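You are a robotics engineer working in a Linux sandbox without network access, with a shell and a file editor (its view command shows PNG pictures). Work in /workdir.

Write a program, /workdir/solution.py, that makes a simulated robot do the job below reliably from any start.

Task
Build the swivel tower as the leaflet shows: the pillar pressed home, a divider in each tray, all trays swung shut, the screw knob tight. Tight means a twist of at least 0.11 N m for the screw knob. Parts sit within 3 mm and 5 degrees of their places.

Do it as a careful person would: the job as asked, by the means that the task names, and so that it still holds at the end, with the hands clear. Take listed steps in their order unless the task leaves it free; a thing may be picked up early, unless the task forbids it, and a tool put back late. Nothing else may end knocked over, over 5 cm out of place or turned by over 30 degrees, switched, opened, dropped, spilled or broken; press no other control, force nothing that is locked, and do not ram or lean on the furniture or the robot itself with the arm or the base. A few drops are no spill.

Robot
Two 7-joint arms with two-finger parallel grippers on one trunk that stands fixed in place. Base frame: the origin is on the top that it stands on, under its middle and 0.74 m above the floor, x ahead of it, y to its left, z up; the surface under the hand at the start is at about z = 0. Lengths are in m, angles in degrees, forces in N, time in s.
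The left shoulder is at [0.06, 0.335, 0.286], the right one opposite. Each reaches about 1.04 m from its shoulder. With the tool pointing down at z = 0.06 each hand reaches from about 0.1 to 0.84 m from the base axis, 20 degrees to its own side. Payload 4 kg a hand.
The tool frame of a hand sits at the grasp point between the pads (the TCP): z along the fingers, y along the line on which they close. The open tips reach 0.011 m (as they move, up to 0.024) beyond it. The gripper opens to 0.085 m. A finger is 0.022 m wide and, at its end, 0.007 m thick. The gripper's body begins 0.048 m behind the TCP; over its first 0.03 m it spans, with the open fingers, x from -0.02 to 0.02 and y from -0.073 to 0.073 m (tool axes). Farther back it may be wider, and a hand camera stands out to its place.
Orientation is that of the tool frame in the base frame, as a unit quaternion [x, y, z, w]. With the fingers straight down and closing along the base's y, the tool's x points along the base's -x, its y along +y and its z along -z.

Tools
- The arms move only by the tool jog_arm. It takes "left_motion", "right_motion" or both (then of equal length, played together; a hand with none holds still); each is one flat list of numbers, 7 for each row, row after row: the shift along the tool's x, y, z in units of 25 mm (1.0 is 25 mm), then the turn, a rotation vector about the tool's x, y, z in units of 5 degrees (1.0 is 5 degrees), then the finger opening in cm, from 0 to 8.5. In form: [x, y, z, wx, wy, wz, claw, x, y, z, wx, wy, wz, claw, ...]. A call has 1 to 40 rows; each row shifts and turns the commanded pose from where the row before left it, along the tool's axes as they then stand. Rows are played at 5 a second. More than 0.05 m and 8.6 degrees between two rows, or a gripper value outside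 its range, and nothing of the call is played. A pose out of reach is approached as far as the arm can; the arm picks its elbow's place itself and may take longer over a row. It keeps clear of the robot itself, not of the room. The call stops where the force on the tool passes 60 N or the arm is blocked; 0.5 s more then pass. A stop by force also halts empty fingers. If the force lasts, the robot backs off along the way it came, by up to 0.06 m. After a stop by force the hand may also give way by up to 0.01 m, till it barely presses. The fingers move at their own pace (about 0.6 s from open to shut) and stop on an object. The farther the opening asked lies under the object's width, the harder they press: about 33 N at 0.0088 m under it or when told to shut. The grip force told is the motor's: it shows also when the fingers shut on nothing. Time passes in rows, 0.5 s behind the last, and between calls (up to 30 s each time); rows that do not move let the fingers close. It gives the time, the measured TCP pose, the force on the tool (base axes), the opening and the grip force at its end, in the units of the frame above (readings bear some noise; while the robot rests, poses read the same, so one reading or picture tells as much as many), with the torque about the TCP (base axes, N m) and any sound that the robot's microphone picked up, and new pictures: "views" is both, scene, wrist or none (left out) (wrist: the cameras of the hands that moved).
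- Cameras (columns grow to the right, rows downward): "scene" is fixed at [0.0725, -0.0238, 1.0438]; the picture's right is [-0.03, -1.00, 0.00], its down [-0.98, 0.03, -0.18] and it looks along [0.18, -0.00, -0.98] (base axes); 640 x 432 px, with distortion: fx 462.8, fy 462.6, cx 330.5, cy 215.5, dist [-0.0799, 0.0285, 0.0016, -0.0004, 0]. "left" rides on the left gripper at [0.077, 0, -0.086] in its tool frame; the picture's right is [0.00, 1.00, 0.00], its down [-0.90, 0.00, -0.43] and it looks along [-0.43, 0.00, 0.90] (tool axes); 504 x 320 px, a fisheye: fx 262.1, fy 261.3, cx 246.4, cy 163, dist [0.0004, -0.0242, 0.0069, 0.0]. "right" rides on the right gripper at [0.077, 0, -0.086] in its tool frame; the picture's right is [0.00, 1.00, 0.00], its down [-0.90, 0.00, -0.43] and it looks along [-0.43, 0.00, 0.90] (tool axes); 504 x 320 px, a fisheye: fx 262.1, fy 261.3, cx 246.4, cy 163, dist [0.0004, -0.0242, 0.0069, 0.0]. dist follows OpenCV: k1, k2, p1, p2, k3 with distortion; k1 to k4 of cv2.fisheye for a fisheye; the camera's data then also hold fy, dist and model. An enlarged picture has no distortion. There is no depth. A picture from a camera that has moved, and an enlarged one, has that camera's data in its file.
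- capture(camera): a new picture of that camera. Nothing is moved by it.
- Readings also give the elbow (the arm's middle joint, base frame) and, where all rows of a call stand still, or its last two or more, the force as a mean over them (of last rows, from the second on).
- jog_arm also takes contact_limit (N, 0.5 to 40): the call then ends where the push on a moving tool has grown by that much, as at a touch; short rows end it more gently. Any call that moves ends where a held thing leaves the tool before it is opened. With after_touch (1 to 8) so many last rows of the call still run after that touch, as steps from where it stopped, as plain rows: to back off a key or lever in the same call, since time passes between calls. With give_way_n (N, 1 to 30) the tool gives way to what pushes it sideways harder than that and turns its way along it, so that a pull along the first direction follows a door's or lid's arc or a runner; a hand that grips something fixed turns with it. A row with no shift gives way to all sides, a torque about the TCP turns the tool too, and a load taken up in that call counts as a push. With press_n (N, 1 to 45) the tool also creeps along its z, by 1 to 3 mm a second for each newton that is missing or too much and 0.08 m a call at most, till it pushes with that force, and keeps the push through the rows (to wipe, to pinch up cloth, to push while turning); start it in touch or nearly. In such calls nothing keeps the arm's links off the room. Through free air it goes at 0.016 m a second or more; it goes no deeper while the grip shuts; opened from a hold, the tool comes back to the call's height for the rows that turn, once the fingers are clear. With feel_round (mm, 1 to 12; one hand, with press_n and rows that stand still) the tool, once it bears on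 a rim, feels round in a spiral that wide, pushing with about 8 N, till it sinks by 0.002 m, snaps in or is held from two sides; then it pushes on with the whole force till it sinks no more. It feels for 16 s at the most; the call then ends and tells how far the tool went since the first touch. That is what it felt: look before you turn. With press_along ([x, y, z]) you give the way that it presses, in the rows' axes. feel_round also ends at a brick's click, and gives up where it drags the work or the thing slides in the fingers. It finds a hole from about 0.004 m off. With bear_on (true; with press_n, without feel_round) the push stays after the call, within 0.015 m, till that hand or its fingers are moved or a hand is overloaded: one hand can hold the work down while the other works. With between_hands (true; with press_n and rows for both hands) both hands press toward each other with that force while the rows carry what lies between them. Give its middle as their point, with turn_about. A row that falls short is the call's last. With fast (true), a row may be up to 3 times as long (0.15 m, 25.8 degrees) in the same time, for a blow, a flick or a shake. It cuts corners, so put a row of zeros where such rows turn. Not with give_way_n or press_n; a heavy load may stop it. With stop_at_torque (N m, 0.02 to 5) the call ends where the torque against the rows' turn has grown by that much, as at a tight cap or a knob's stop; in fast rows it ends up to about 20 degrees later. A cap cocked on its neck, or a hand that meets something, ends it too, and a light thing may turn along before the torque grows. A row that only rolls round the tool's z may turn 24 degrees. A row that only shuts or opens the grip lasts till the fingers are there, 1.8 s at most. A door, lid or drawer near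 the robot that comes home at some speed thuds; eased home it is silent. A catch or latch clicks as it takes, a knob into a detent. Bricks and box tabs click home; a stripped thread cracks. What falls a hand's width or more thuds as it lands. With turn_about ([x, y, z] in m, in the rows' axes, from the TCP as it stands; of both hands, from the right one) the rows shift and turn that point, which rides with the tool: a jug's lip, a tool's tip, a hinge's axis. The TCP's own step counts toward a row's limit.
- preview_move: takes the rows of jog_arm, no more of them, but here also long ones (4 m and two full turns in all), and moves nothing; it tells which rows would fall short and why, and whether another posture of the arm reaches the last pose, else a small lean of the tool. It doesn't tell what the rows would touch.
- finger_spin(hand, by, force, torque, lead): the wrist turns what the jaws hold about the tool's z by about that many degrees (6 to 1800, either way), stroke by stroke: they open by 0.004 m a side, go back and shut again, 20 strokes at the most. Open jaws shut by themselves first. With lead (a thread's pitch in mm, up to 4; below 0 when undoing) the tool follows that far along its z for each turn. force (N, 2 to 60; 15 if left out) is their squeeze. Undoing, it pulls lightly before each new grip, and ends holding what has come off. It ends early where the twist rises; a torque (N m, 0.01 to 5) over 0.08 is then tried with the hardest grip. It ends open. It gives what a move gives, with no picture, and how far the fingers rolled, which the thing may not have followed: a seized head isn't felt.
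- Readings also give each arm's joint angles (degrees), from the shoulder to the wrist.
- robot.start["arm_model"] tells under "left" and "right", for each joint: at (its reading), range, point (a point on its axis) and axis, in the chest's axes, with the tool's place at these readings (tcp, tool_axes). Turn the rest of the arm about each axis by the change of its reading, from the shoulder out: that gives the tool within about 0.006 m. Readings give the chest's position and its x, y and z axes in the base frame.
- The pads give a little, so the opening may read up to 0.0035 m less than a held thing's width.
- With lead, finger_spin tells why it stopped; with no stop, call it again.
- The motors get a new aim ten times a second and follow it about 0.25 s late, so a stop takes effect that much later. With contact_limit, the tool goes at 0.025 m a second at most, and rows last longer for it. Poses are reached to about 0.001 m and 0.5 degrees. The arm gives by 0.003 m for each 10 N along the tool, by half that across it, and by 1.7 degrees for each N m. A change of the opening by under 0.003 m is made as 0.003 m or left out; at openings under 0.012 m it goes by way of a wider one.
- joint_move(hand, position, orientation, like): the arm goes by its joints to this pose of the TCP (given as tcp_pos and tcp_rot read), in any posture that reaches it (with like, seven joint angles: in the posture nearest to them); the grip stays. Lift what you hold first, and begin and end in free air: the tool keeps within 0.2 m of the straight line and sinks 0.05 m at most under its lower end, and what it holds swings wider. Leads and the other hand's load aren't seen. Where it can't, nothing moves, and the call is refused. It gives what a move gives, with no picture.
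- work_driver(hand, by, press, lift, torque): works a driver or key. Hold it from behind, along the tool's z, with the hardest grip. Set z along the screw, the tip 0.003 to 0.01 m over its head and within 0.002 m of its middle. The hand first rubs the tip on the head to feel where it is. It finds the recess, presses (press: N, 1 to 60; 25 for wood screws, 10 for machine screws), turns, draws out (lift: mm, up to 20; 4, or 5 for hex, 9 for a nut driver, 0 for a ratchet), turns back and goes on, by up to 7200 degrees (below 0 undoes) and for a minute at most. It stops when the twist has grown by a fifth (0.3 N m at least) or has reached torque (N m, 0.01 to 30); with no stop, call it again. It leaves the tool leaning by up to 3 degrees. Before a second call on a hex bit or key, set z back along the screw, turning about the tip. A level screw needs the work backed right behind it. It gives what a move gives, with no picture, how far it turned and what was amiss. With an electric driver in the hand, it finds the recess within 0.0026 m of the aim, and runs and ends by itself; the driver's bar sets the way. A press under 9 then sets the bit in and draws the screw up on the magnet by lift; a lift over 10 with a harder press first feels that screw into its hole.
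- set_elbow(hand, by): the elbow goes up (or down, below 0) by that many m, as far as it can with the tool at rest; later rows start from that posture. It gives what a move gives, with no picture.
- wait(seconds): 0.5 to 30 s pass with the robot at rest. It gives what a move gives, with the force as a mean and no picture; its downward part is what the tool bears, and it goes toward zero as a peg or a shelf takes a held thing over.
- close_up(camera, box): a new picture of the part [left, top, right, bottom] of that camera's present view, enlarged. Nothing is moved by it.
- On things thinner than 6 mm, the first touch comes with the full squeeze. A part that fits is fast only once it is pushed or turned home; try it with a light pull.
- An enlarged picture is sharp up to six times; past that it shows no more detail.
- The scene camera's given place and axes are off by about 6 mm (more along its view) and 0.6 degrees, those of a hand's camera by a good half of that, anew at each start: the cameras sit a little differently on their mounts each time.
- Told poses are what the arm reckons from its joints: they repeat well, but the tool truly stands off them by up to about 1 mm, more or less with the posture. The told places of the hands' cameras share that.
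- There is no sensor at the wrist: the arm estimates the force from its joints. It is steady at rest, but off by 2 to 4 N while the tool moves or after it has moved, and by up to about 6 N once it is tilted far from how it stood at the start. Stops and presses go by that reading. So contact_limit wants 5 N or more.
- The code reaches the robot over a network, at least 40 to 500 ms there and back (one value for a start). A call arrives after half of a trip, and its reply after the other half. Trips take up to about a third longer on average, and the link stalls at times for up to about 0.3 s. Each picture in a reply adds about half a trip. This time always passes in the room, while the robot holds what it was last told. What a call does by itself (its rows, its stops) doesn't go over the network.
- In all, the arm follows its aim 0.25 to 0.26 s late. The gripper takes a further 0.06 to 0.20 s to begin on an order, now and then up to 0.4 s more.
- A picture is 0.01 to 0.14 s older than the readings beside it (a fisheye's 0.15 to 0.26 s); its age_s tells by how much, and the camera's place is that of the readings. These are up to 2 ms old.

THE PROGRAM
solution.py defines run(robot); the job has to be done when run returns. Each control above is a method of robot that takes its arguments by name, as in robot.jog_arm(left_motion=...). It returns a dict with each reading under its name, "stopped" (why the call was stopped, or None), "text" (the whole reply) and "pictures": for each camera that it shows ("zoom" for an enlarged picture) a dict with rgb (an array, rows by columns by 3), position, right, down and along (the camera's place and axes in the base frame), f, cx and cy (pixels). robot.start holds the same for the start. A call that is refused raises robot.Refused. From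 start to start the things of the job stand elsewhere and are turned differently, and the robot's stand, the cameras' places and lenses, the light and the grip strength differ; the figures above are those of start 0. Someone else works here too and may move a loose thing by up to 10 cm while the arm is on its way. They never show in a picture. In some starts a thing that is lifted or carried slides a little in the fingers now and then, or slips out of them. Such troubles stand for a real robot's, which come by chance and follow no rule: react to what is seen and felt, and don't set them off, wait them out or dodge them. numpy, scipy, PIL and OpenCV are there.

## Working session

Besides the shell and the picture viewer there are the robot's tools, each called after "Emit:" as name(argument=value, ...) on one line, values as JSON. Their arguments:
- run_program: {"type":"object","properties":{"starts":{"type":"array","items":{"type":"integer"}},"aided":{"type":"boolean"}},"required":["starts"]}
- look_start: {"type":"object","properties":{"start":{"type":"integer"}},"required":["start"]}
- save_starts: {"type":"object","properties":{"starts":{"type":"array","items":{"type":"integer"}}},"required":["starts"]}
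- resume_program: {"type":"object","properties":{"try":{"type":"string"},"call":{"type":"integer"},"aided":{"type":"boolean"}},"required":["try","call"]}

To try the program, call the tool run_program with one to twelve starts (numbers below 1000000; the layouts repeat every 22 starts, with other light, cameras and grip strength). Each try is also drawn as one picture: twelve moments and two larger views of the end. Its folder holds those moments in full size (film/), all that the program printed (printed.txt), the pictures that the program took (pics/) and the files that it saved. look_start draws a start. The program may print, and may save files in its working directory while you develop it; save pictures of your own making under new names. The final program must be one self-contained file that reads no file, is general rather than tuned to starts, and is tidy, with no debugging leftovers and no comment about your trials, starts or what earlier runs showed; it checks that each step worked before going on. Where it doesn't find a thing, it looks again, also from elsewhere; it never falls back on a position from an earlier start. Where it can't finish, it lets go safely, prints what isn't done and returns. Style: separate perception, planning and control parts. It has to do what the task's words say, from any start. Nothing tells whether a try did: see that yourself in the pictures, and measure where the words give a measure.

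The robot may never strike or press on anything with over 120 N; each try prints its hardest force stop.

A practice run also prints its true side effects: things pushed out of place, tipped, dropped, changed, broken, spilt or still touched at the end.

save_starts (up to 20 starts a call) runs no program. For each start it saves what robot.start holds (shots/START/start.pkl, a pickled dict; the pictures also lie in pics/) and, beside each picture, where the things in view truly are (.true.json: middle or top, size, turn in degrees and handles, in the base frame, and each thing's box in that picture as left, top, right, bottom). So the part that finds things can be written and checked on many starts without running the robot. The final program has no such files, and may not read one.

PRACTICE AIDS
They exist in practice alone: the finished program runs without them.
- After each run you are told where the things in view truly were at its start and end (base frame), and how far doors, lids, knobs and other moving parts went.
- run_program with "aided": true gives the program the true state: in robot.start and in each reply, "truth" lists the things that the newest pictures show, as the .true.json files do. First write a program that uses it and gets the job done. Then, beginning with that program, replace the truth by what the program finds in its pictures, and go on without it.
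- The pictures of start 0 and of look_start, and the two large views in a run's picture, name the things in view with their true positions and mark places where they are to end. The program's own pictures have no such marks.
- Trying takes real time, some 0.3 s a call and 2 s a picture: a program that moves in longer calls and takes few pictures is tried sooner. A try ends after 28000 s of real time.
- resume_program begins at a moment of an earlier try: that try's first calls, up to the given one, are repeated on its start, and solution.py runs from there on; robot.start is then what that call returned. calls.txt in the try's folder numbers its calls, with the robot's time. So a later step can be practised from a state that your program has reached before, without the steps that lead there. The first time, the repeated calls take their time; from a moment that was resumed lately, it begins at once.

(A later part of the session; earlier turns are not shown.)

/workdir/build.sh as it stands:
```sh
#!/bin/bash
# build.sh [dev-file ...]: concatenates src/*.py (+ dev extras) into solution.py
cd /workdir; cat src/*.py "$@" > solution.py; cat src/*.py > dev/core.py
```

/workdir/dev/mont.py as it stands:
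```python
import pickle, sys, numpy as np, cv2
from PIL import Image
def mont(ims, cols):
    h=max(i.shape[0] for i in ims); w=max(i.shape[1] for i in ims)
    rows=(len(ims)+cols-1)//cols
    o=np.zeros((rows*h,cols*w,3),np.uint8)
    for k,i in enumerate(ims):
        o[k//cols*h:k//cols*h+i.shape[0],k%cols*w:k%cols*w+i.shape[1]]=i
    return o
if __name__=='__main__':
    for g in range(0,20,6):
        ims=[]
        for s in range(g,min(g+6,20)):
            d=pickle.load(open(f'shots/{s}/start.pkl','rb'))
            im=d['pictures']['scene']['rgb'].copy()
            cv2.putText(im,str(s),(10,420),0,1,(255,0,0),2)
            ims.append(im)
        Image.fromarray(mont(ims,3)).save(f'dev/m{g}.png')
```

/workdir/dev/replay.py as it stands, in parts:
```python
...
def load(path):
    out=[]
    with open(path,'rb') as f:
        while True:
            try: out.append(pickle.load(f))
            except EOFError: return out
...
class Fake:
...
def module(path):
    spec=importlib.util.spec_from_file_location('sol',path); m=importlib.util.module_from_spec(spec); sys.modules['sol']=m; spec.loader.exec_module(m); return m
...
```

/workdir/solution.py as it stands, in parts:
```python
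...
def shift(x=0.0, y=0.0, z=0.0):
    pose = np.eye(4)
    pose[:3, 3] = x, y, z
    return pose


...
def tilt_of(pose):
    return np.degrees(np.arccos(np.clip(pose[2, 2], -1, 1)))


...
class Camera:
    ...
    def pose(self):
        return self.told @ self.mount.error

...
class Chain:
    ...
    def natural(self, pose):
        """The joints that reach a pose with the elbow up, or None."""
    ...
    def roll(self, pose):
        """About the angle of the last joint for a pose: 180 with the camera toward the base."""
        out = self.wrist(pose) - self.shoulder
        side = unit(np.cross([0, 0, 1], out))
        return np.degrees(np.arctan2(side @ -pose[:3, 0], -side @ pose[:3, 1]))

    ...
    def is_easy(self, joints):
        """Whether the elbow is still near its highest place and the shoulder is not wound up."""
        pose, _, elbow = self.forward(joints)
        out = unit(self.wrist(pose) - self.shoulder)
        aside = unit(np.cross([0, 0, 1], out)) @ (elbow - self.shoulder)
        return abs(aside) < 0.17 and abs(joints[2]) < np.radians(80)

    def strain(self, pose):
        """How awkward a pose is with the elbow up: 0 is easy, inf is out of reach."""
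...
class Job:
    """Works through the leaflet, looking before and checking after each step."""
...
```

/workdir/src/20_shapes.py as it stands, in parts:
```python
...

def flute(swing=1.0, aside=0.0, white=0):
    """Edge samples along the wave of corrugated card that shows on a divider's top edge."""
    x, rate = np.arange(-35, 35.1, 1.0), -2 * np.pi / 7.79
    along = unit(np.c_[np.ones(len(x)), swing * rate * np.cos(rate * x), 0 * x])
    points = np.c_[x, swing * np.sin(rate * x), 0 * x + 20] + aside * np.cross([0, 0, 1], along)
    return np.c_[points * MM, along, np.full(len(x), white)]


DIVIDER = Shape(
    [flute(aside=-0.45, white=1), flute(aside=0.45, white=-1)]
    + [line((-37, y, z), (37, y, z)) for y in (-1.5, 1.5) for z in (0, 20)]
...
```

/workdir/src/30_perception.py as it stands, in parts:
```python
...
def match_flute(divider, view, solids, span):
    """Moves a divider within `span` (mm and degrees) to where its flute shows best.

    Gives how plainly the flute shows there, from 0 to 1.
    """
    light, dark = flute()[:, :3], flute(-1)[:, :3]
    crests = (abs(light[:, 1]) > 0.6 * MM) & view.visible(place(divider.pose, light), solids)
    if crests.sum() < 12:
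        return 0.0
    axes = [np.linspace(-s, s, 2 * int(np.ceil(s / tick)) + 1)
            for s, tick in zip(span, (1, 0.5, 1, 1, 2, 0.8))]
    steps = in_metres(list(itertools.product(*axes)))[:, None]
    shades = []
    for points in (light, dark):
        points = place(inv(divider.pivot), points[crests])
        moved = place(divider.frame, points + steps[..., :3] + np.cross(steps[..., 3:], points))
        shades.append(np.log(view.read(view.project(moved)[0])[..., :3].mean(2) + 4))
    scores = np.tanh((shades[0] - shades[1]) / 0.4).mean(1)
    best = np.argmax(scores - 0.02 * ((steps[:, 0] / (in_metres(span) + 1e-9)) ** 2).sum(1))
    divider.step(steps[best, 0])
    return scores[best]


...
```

```bash
cd /workdir; sed -i 's|-2 \* np.pi / 7.79|-2 * np.pi / 7.77|; s|def flute(swing=1.0,|def flute(swing=1.2,|; s|flute(aside=-0.45, white=1), flute(aside=0.45, white=-1)|flute(aside=-0.55, white=1), flute(aside=0.55, white=-1)|' src/20_shapes.py; sed -i 's|flute(-1)\[:, :3\]|flute(-1.2)[:, :3]|; s|> 0.6 \* MM) & view|> 0.7 * MM) \& view|' src/30_perception.py; ./build.sh; cd dev; python3 t19.py | grep meas
```

```text
0 63 meas 0.84 0.42 0.4s move [-1.1 -0.   1.7 -0.  -3.   0.1] vs truth [-0.8  0.5  2.3 -0.1] tool y 0.0
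0 102 meas 0.97 0.49 0.3s move [-3.6 -0.4  0.6  0.  -0.3 -0.1] vs truth [-2.4 -0.5  0.5  0.2] tool y -0.4
0 111 meas 0.29 0.41 0.3s move [ 1.3 -1.2 -0.7 -0.3 -2.   0.6] vs truth [ 1.9 -0.3 -1.3  1.2] tool y -1.2
5 64 meas 0.58 0.36 0.4s move [-6.5  0.1 -1.2  0.1  0.7 -0.2] vs truth [-2.   0.2 -0.7 -0.7] tool y -0.1
5 76 meas 0.59 0.33 0.3s move [-4.   0.5  1.3 -0.3  1.6  0.5] vs truth [-2.1  1.1  0.4  0.1] tool y -0.7
12 64 meas 0.94 0.39 0.4s move [-0.8 -0.6 -0.2 -0.  -0.2  0.1] vs truth [-1.2 -1.2 -0.  -0.3] tool y 0.6
12 106 meas 0.49 0.17 0.3s move [-1.4  0.1 -2.   0.3 -2.2 -0.6] vs truth [ 0.6 -0.1 -2.4 -0.2] tool y 0.1
```

View /workdir/dev/v.png

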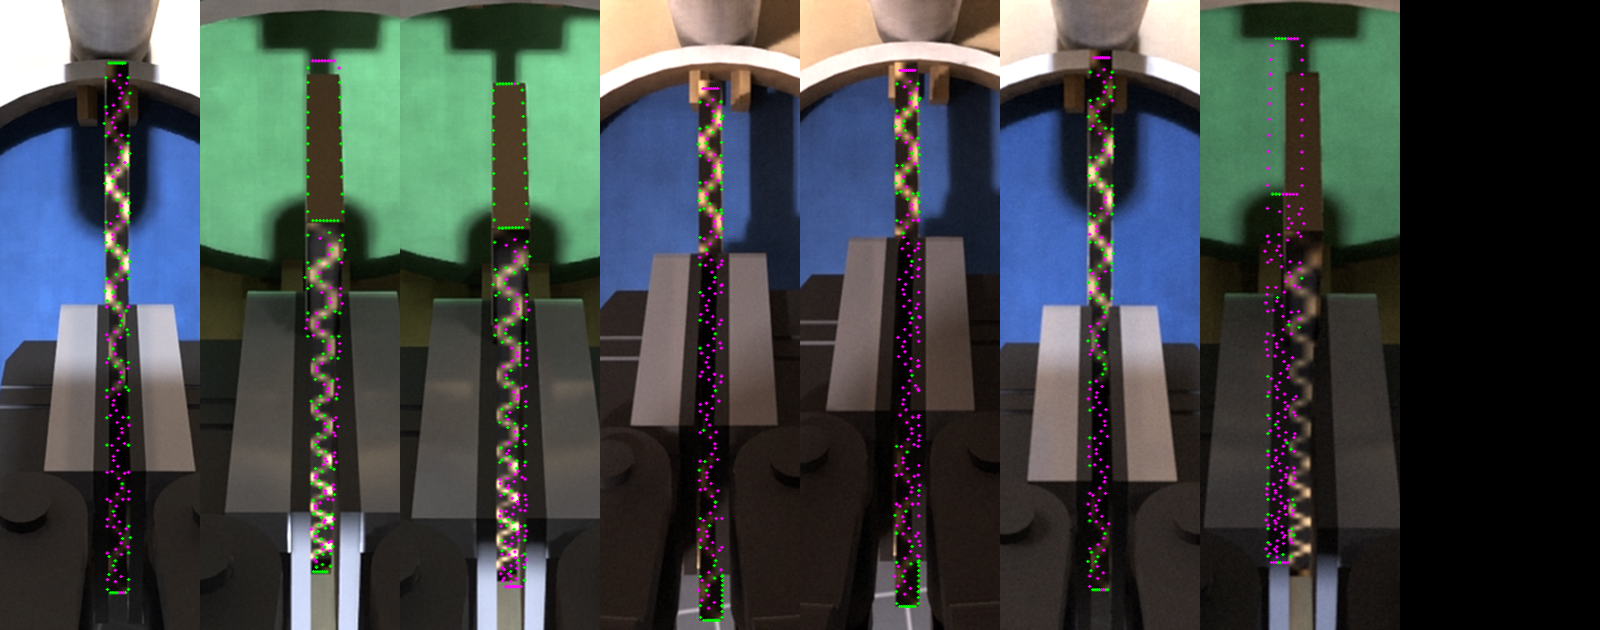

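```bash
cd /workdir/dev; sed -n 56,95p ../runs/009_start5/calls.txt | tr '\n' ';'; cat > r4.py <<'E'
from util import *; from replay import *
import replay as R, traceback
run='009_start5'
m=module(f'/workdir/runs/{run}/solution.py'); robot=Fake(load(f'/workdir/runs/{run}/log.pkl'))
job=m.Job(robot); old=job.route
def route(arm,pose,dip=0.0):
    r=old(arm,pose,dip)
    if r is None:
        print(robot.n,[f.name for f in traceback.extract_stack()[-5:-1]],'q',np.degrees(arm.joints).round(),'from',arm.aim[:3,3],'to',pose[:3,3],'tilt',180-tilt_of(pose),'strain',arm.chain.strain(pose),arm.chain.strain(shift(z=-dip)@pose),'roll',arm.chain.roll(pose),'easy',arm.chain.is_easy(arm.joints),'nat',arm.chain.natural(pose))
    return r
job.route=route
try: job.run()
except End: pass
print(np.degrees(job.arms['right'].chain.limits))
for n in range(60,80):
    name,kw,r=robot.log[n]
    if name=='jog_arm': print(n,r['right_tcp_pos'],r['right_wrist_force'],r['right_joint angles'],(r['stopped'] or '')[:20],[(t['centre'],t['tilt']) for t in r['truth'] if 'div' in t['name'] and abs(t['centre'][0]-r['right_tcp_pos'][0])<0.05])
E
python3 r4.py
```

```text
56 99.2 s jog_arm;57 100.8 s jog_arm;58 101.9 s jog_arm;59 103.4 s jog_arm;60 104.7 s jog_arm;61 108.9 s jog_arm;62 109.1 s capture;63 111.5 s jog_arm;64 111.7 s close_up;65 113.0 s jog_arm;66 114.8 s jog_arm;67 115.8 s jog_arm;68 117.7 s jog_arm;69 119.7 s jog_arm;70 120.9 s jog_arm;71 128.0 s joint_move;72 129.1 s jog_arm;73 130.2 s jog_arm;74 130.3 s capture;75 132.8 s jog_arm;76 133.0 s close_up;77 134.3 s jog_arm;78 135.4 s jog_arm;79 137.0 s jog_arm;80 138.1 s jog_arm;81 139.9 s jog_arm;82 142.0 s jog_arm;83 143.3 s jog_arm;84 143.4 s capture;85 144.9 s jog_arm;86 146.0 s jog_arm;87 146.2 s capture;88 147.8 s jog_arm;89 148.6 s jog_arm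;90 149.7 s jog_arm;91 150.8 s jog_arm;92 150.9 s capture;93 152.4 s jog_arm;94 153.3 s jog_arm;95 154.3 s jog_arm;divider of the blue tray: it met something above its place
divider of the blue tray: it met something above its place
84 ['run', 'perform', 'align', 'travel'] q [ 17.  -2. -19. 138. -48.  31.  85.] from [ 0.239 -0.053  0.215] to [0.287 0.011 0.087] tilt 30.665509349220542 strain 0.0004840137768687411 0.02603508317543469 roll -35.79281184981404 easy True nat [ 0.726  0.491  0.     2.397 -2.008  0.378  2.678]
divider of the blue tray: the right arm has no free way
87 ['run', 'perform', 'align', 'travel'] q [ 17.  -2. -19. 138. -48.  31.  85.] from [ 0.239 -0.053  0.215] to [0.287 0.011 0.087] tilt 30.665509349220542 strain 0.0007943466663559647 0.028109682228471624 roll -35.893666075376245 easy True nat [ 0.725  0.491  0.     2.398 -2.007  0.379  2.679]
divider of the blue tray: the right arm has no free way
92 ['run', 'perform', 'align', 'travel'] q [ 17.  -2. -19. 138. -48.  31.  85.] from [ 0.239 -0.053  0.215] to [0.287 0.011 0.087] tilt 30.66550934922057 strain 0.0009634318280809737 0.029094368342791194 roll -35.89342622677622 easy True nat [ 0.724  0.49   0.     2.398 -2.007  0.379  2.679]
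divider of the blue tray: the right arm has no free way
97 ['run', 'perform', 'align', 'travel'] q [ 17.  -2. -19. 138. -48.  31.  85.] from [ 0.239 -0.054  0.215] to [0.287 0.011 0.087] tilt 30.665509349220542 strain 0.0008507767602164876 0.028447114549814682 roll -35.90389291339697 easy True nat [ 0.724  0.49   0.     2.398 -2.007  0.379  2.679]
divider of the blue tray: the right arm has no free way
Stopped, as the divider of the blue tray would not go into its place. Not done: divider of the blue tray, green tray, divider of the green tray, yellow tray, divider of the yellow tray, orange tray, divider of the orange tray, red tray, divider of the red tray, lid, knob.
[[-175.  175.]
 [-126.  126.]
 [-175.  175.]
 [   2.  145.]
 [-175.  175.]
 [-117.  117.]
 [-175.  175.]]
60 [0.4726, -0.1338, 0.0903] [2.1, -1.8, -1.1] [71.6, 36.9, 47.9, 130.0, 72.9, -9.4, -111.2]  [([0.48, -0.134, 0.065], 0), ([0.48, -0.159, 0.018], 0), ([0.48, -0.185, 0.018], 0), ([0.48, -0.211, 0.018], 0), ([0.48, -0.237, 0.018], 0)]
61 [0.2434, -0.0183, 0.2124] [1.6, -2.2, -0.4] [-28.4, 24.1, -91.2, 133.2, 33.2, 21.9, -2.3]  [([0.245, -0.011, 0.187], 0)]
63 [0.2872, 0.0088, 0.0841] [1.2, -1.1, 0.1] [23.8, 30.8, -23.5, 136.3, 42.0, -10.8, -2.3]  [([0.288, 0.016, 0.059], 0)]
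65 [0.2879, 0.0126, 0.0827] [-0.2, -2.5, -1.7] [25.6, 30.7, -22.9, 135.3, 41.3, -9.2, -2.3]  [([0.289, 0.019, 0.057], 2)]
66 [0.2884, 0.0124, 0.0737] [1.7, -1.3, 1.2] [28.0, 31.9, -19.7, 135.7, 40.2, -11.5, -0.9] stopped in row 6 (ri [([0.29, 0.019, 0.048], 2)]
67 [0.2884, 0.0124, 0.0737] [1.7, -1.3, 1.0] [28.0, 31.9, -19.7, 135.7, 40.2, -11.5, -0.9]  [([0.29, 0.019, 0.048], 2)]
68 [0.2875, 0.0125, 0.1036] [2.1, -0.5, -1.3] [18.0, 28.7, -32.7, 134.1, 43.1, -3.0, -4.7]  [([0.289, 0.019, 0.078], 2)]
69 [0.2876, 0.0126, 0.2151] [0.3, 0.0, -2.4] [-16.0, 26.4, -78.2, 124.0, 30.6, 26.3, 3.6]  [([0.289, 0.019, 0.189], 2)]
70 [0.2884, 0.0125, 0.245] [0.2, -2.5, 0.0] [-21.7, 26.0, -85.6, 120.5, 27.1, 32.5, 6.0]  [([0.29, 0.019, 0.219], 2)]
72 [0.2802, -0.0573, 0.2453] [0.1, -1.4, -0.1] [23.6, -1.6, -7.8, 128.7, -36.1, 39.8, 77.4]  [([0.282, -0.051, 0.219], 2)]
73 [0.28, -0.0571, 0.2151] [3.1, -2.5, -0.5] [23.8, 1.9, -8.1, 132.5, -41.4, 33.7, 84.1]  [([0.281, -0.051, 0.189], 2)]
75 [0.2872, 0.0124, 0.0872] [1.4, -0.8, 0.2] [9.7, 36.6, -45.7, 134.3, -55.9, -9.5, 96.8]  [([0.289, 0.019, 0.061], 2)]
77 [0.2865, 0.0117, 0.0826] [1.3, -0.3, -0.1] [3.9, 42.4, -53.5, 136.5, -50.6, -17.3, 93.0]  [([0.288, 0.019, 0.057], 1)]
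78 [0.2875, 0.0122, 0.0825] [3.0, -0.8, -0.7] [4.0, 42.4, -53.3, 136.4, -50.7, -17.1, 93.1]  [([0.289, 0.02, 0.057], 1)]
79 [0.2884, 0.0115, 0.075] [1.5, -1.5, -0.1] [3.9, 44.4, -53.5, 136.6, -49.1, -18.9, 92.5] stopped in row 5 (ri [([0.29, 0.019, 0.049], 0)]
```

```bash
cd /workdir/dev; python3 - <<'E'
from replay import *
for run in ('009_start0','009_start2','009_start5','009_start12'):
    log=load(f'/workdir/runs/{run}/log.pkl')
    for n,(name,kw,r) in enumerate(log):
        if isinstance(r,dict):
            ex={k:v for k,v in r.items() if not k.startswith(('left','right','chest','clock','text','truth','pictures','taken','stopped','arm_model'))}
            if ex: print(run,n,{k:v for k,v in kw.items() if 'motion' not in k and 'along' not in k},str(ex)[:260])
E
```

```text
009_start0 13 {'camera': 'right', 'box': [202, 92, 286, 214]} {'4.00 times; it has an f, cx and cy of its own': ''}
009_start0 22 {'camera': 'right', 'box': [203, 123, 287, 276]} {'3.09 times; it has an f, cx and cy of its own': ''}
009_start0 25 {'press_n': 26} {'heard': 'snap'}
009_start0 29 {'camera': 'right', 'box': [133, 35, 291, 245]} {'2.08 times; it has an f, cx and cy of its own': ''}
009_start0 32 {'camera': 'left', 'box': [79, 64, 278, 235]} {'2.08 times; it has an f, cx and cy of its own': ''}
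009_start0 41 {'camera': 'left', 'box': [39, 97, 268, 283]} {'1.55 times; it has an f, cx and cy of its own': ''}
009_start0 44 {'camera': 'left', 'box': [41, 98, 272, 285]} {'1.55 times; it has an f, cx and cy of its own': ''}
009_start0 50 {'camera': 'left', 'box': [83, 26, 292, 242]} {'1.82 times; it has an f, cx and cy of its own': ''}
009_start0 52 {'camera': 'left', 'box': [202, 96, 286, 253]} {'3.06 times; it has an f, cx and cy of its own': ''}
009_start0 63 {'camera': 'left', 'box': [201, 93, 285, 273]} {'2.63 times; it has an f, cx and cy of its own': ''}
009_start0 69 {'camera': 'left', 'box': [185, 85, 349, 236]} {'2.86 times; it has an f, cx and cy of its own': ''}
009_start0 72 {'camera': 'right', 'box': [93, 69, 272, 238]} {'2.39 times; it has an f, cx and cy of its own': ''}
009_start0 81 {'camera': 'right', 'box': [54, 106, 260, 288]} {'1.78 times; it has an f, cx and cy of its own': ''}
009_start0 84 {'camera': 'right', 'box': [56, 106, 264, 287]} {'1.78 times; it has an f, cx and cy of its own': ''}
009_start0 90 {'camera': 'right', 'box': [100, 22, 296, 234]} {'1.91 times; it has an f, cx and cy of its own': ''}
009_start0 93 {'camera': 'left', 'box': [202, 37, 286, 192]} {'2.99 times; it has an f, cx and cy of its own': ''}
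009_start0 102 {'camera': 'left', 'box': [201, 117, 285, 255]} {'3.49 times; it has an f, cx and cy of its own': ''}
009_start0 111 {'camera': 'left', 'box': [204, 115, 288, 254]} {'3.47 times; it has an f, cx and cy of its own': ''}
009_start0 117 {'camera': 'left', 'box': [136, 0, 328, 207]} {'1.99 times; it has an f, cx and cy of its own': ''}
009_start0 120 {'camera': 'right', 'box': [92, 70, 272, 240]} {'2.37 times; it has an f, cx and cy of its own': ''}
009_start2 13 {'camera': 'right', 'box': [203, 85, 287, 203]} {'4.12 times; it has an f, cx and cy of its own': ''}
009_start2 22 {'camera': 'right', 'box': [203, 116, 287, 265]} {'3.21 times; it has an f, cx and cy of its own': ''}
009_start2 25 {'press_n': 26} {'heard': 'snap'}
009_start2 29 {'camera': 'right', 'box': [133, 49, 276, 255]} {'2.14 times; it has an f, cx and cy of its own': ''}
009_start2 35 {'camera': 'right', 'box': [202, 86, 286, 205]} {'4.09 times; it has an f, cx and cy of its own': ''}
009_start5 12 {'camera': 'left', 'box': [207, 86, 291, 206]} {'4.05 times; it has an f, cx and cy of its own': ''}
009_start5 21 {'camera': 'left', 'box': [209, 117, 293, 262]} {'3.30 times; it has an f, cx and cy of its own': ''}
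009_start5 24 {'press_n': 26} {'heard': 'snap'}
009_start5 28 {'camera': 'left', 'box': [184, 70, 355, 235]} {'2.69 times; it has an f, cx and cy of its own': ''}
009_start5 34 {'camera': 'left', 'box': [93, 70, 283, 233]} {'2.26 times; it has an f, cx and cy of its own': ''}
009_start5 43 {'camera': 'left', 'box': [60, 106, 274, 278]} {'1.80 times; it has an f, cx and cy of its own': ''}
009_start5 46 {'camera': 'left', 'box': [61, 109, 276, 280]} {'1.79 times; it has an f, cx and cy of its own': ''}
009_start5 52 {'camera': 'left', 'box': [99, 34, 294, 241]} {'1.99 times; it has an f, cx and cy of its own': ''}
009_start5 55 {'camera': 'right', 'box': [200, 122, 284, 269]} {'3.23 times; it has an f, cx and cy of its own': ''}
009_start5 64 {'camera': 'right', 'box': [197, 121, 281, 284]} {'2.87 times; it has an f, cx and cy of its own': ''}
009_start5 76 {'camera': 'right', 'box': [198, 126, 282, 287]} {'2.89 times; it has an f, cx and cy of its own': ''}
009_start12 13 {'camera': 'left', 'box': [205, 89, 289, 211]} {'3.99 times; it has an f, cx and cy of its own': ''}
009_start12 22 {'camera': 'left', 'box': [205, 121, 289, 271]} {'3.17 times; it has an f, cx and cy of its own': ''}
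009_start12 25 {'press_n': 26} {'heard': 'snap'}
009_start12 29 {'camera': 'left', 'box': [167, 0, 352, 195]} {'2.12 times; it has an f, cx and cy of its own': ''}
009_start12 32 {'camera': 'left', 'box': [81, 53, 279, 218]} {'2.07 times; it has an f, cx and cy of its own': ''}
009_start12 41 {'camera': 'left', 'box': [51, 111, 270, 274]} {'1.72 times; it has an f, cx and cy of its own': ''}
009_start12 44 {'camera': 'left', 'box': [53, 113, 275, 274]} {'1.71 times; it has an f, cx and cy of its own': ''}
009_start12 50 {'camera': 'left', 'box': [85, 1, 289, 229]} {'1.65 times; it has an f, cx and cy of its own': ''}
009_start12 53 {'camera': 'left', 'box': [204, 104, 288, 254]} {'3.21 times; it has an f, cx and cy of its own': ''}
009_start12 64 {'camera': 'left', 'box': [205, 108, 289, 274]} {'2.86 times; it has an f, cx and cy of its own': ''}
009_start12 70 {'camera': 'left', 'box': [186, 95, 343, 239]} {'3.00 times; it has an f, cx and cy of its own': ''}
009_start12 73 {'camera': 'right', 'box': [101, 58, 267, 242]} {'2.31 times; it has an f, cx and cy of its own': ''}
009_start12 85 {'camera': 'right', 'box': [73, 87, 253, 288]} {'1.94 times; it has an f, cx and cy of its own': ''}
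009_start12 88 {'camera': 'right', 'box': [76, 90, 257, 291]} {'1.95 times; it has an f, cx and cy of its own': ''}
009_start12 94 {'camera': 'right', 'box': [97, 21, 300, 196]} {'1.99 times; it has an f, cx and cy of its own': ''}
009_start12 97 {'camera': 'left', 'box': [205, 52, 289, 199]} {'3.22 times; it has an f, cx and cy of its own': ''}
009_start12 106 {'camera': 'left', 'box': [205, 131, 289, 257]} {'3.81 times; it has an f, cx and cy of its own': ''}
009_start12 112 {'camera': 'left', 'box': [145, 0, 328, 210]} {'1.99 times; it has an f, cx and cy of its own': ''}
```

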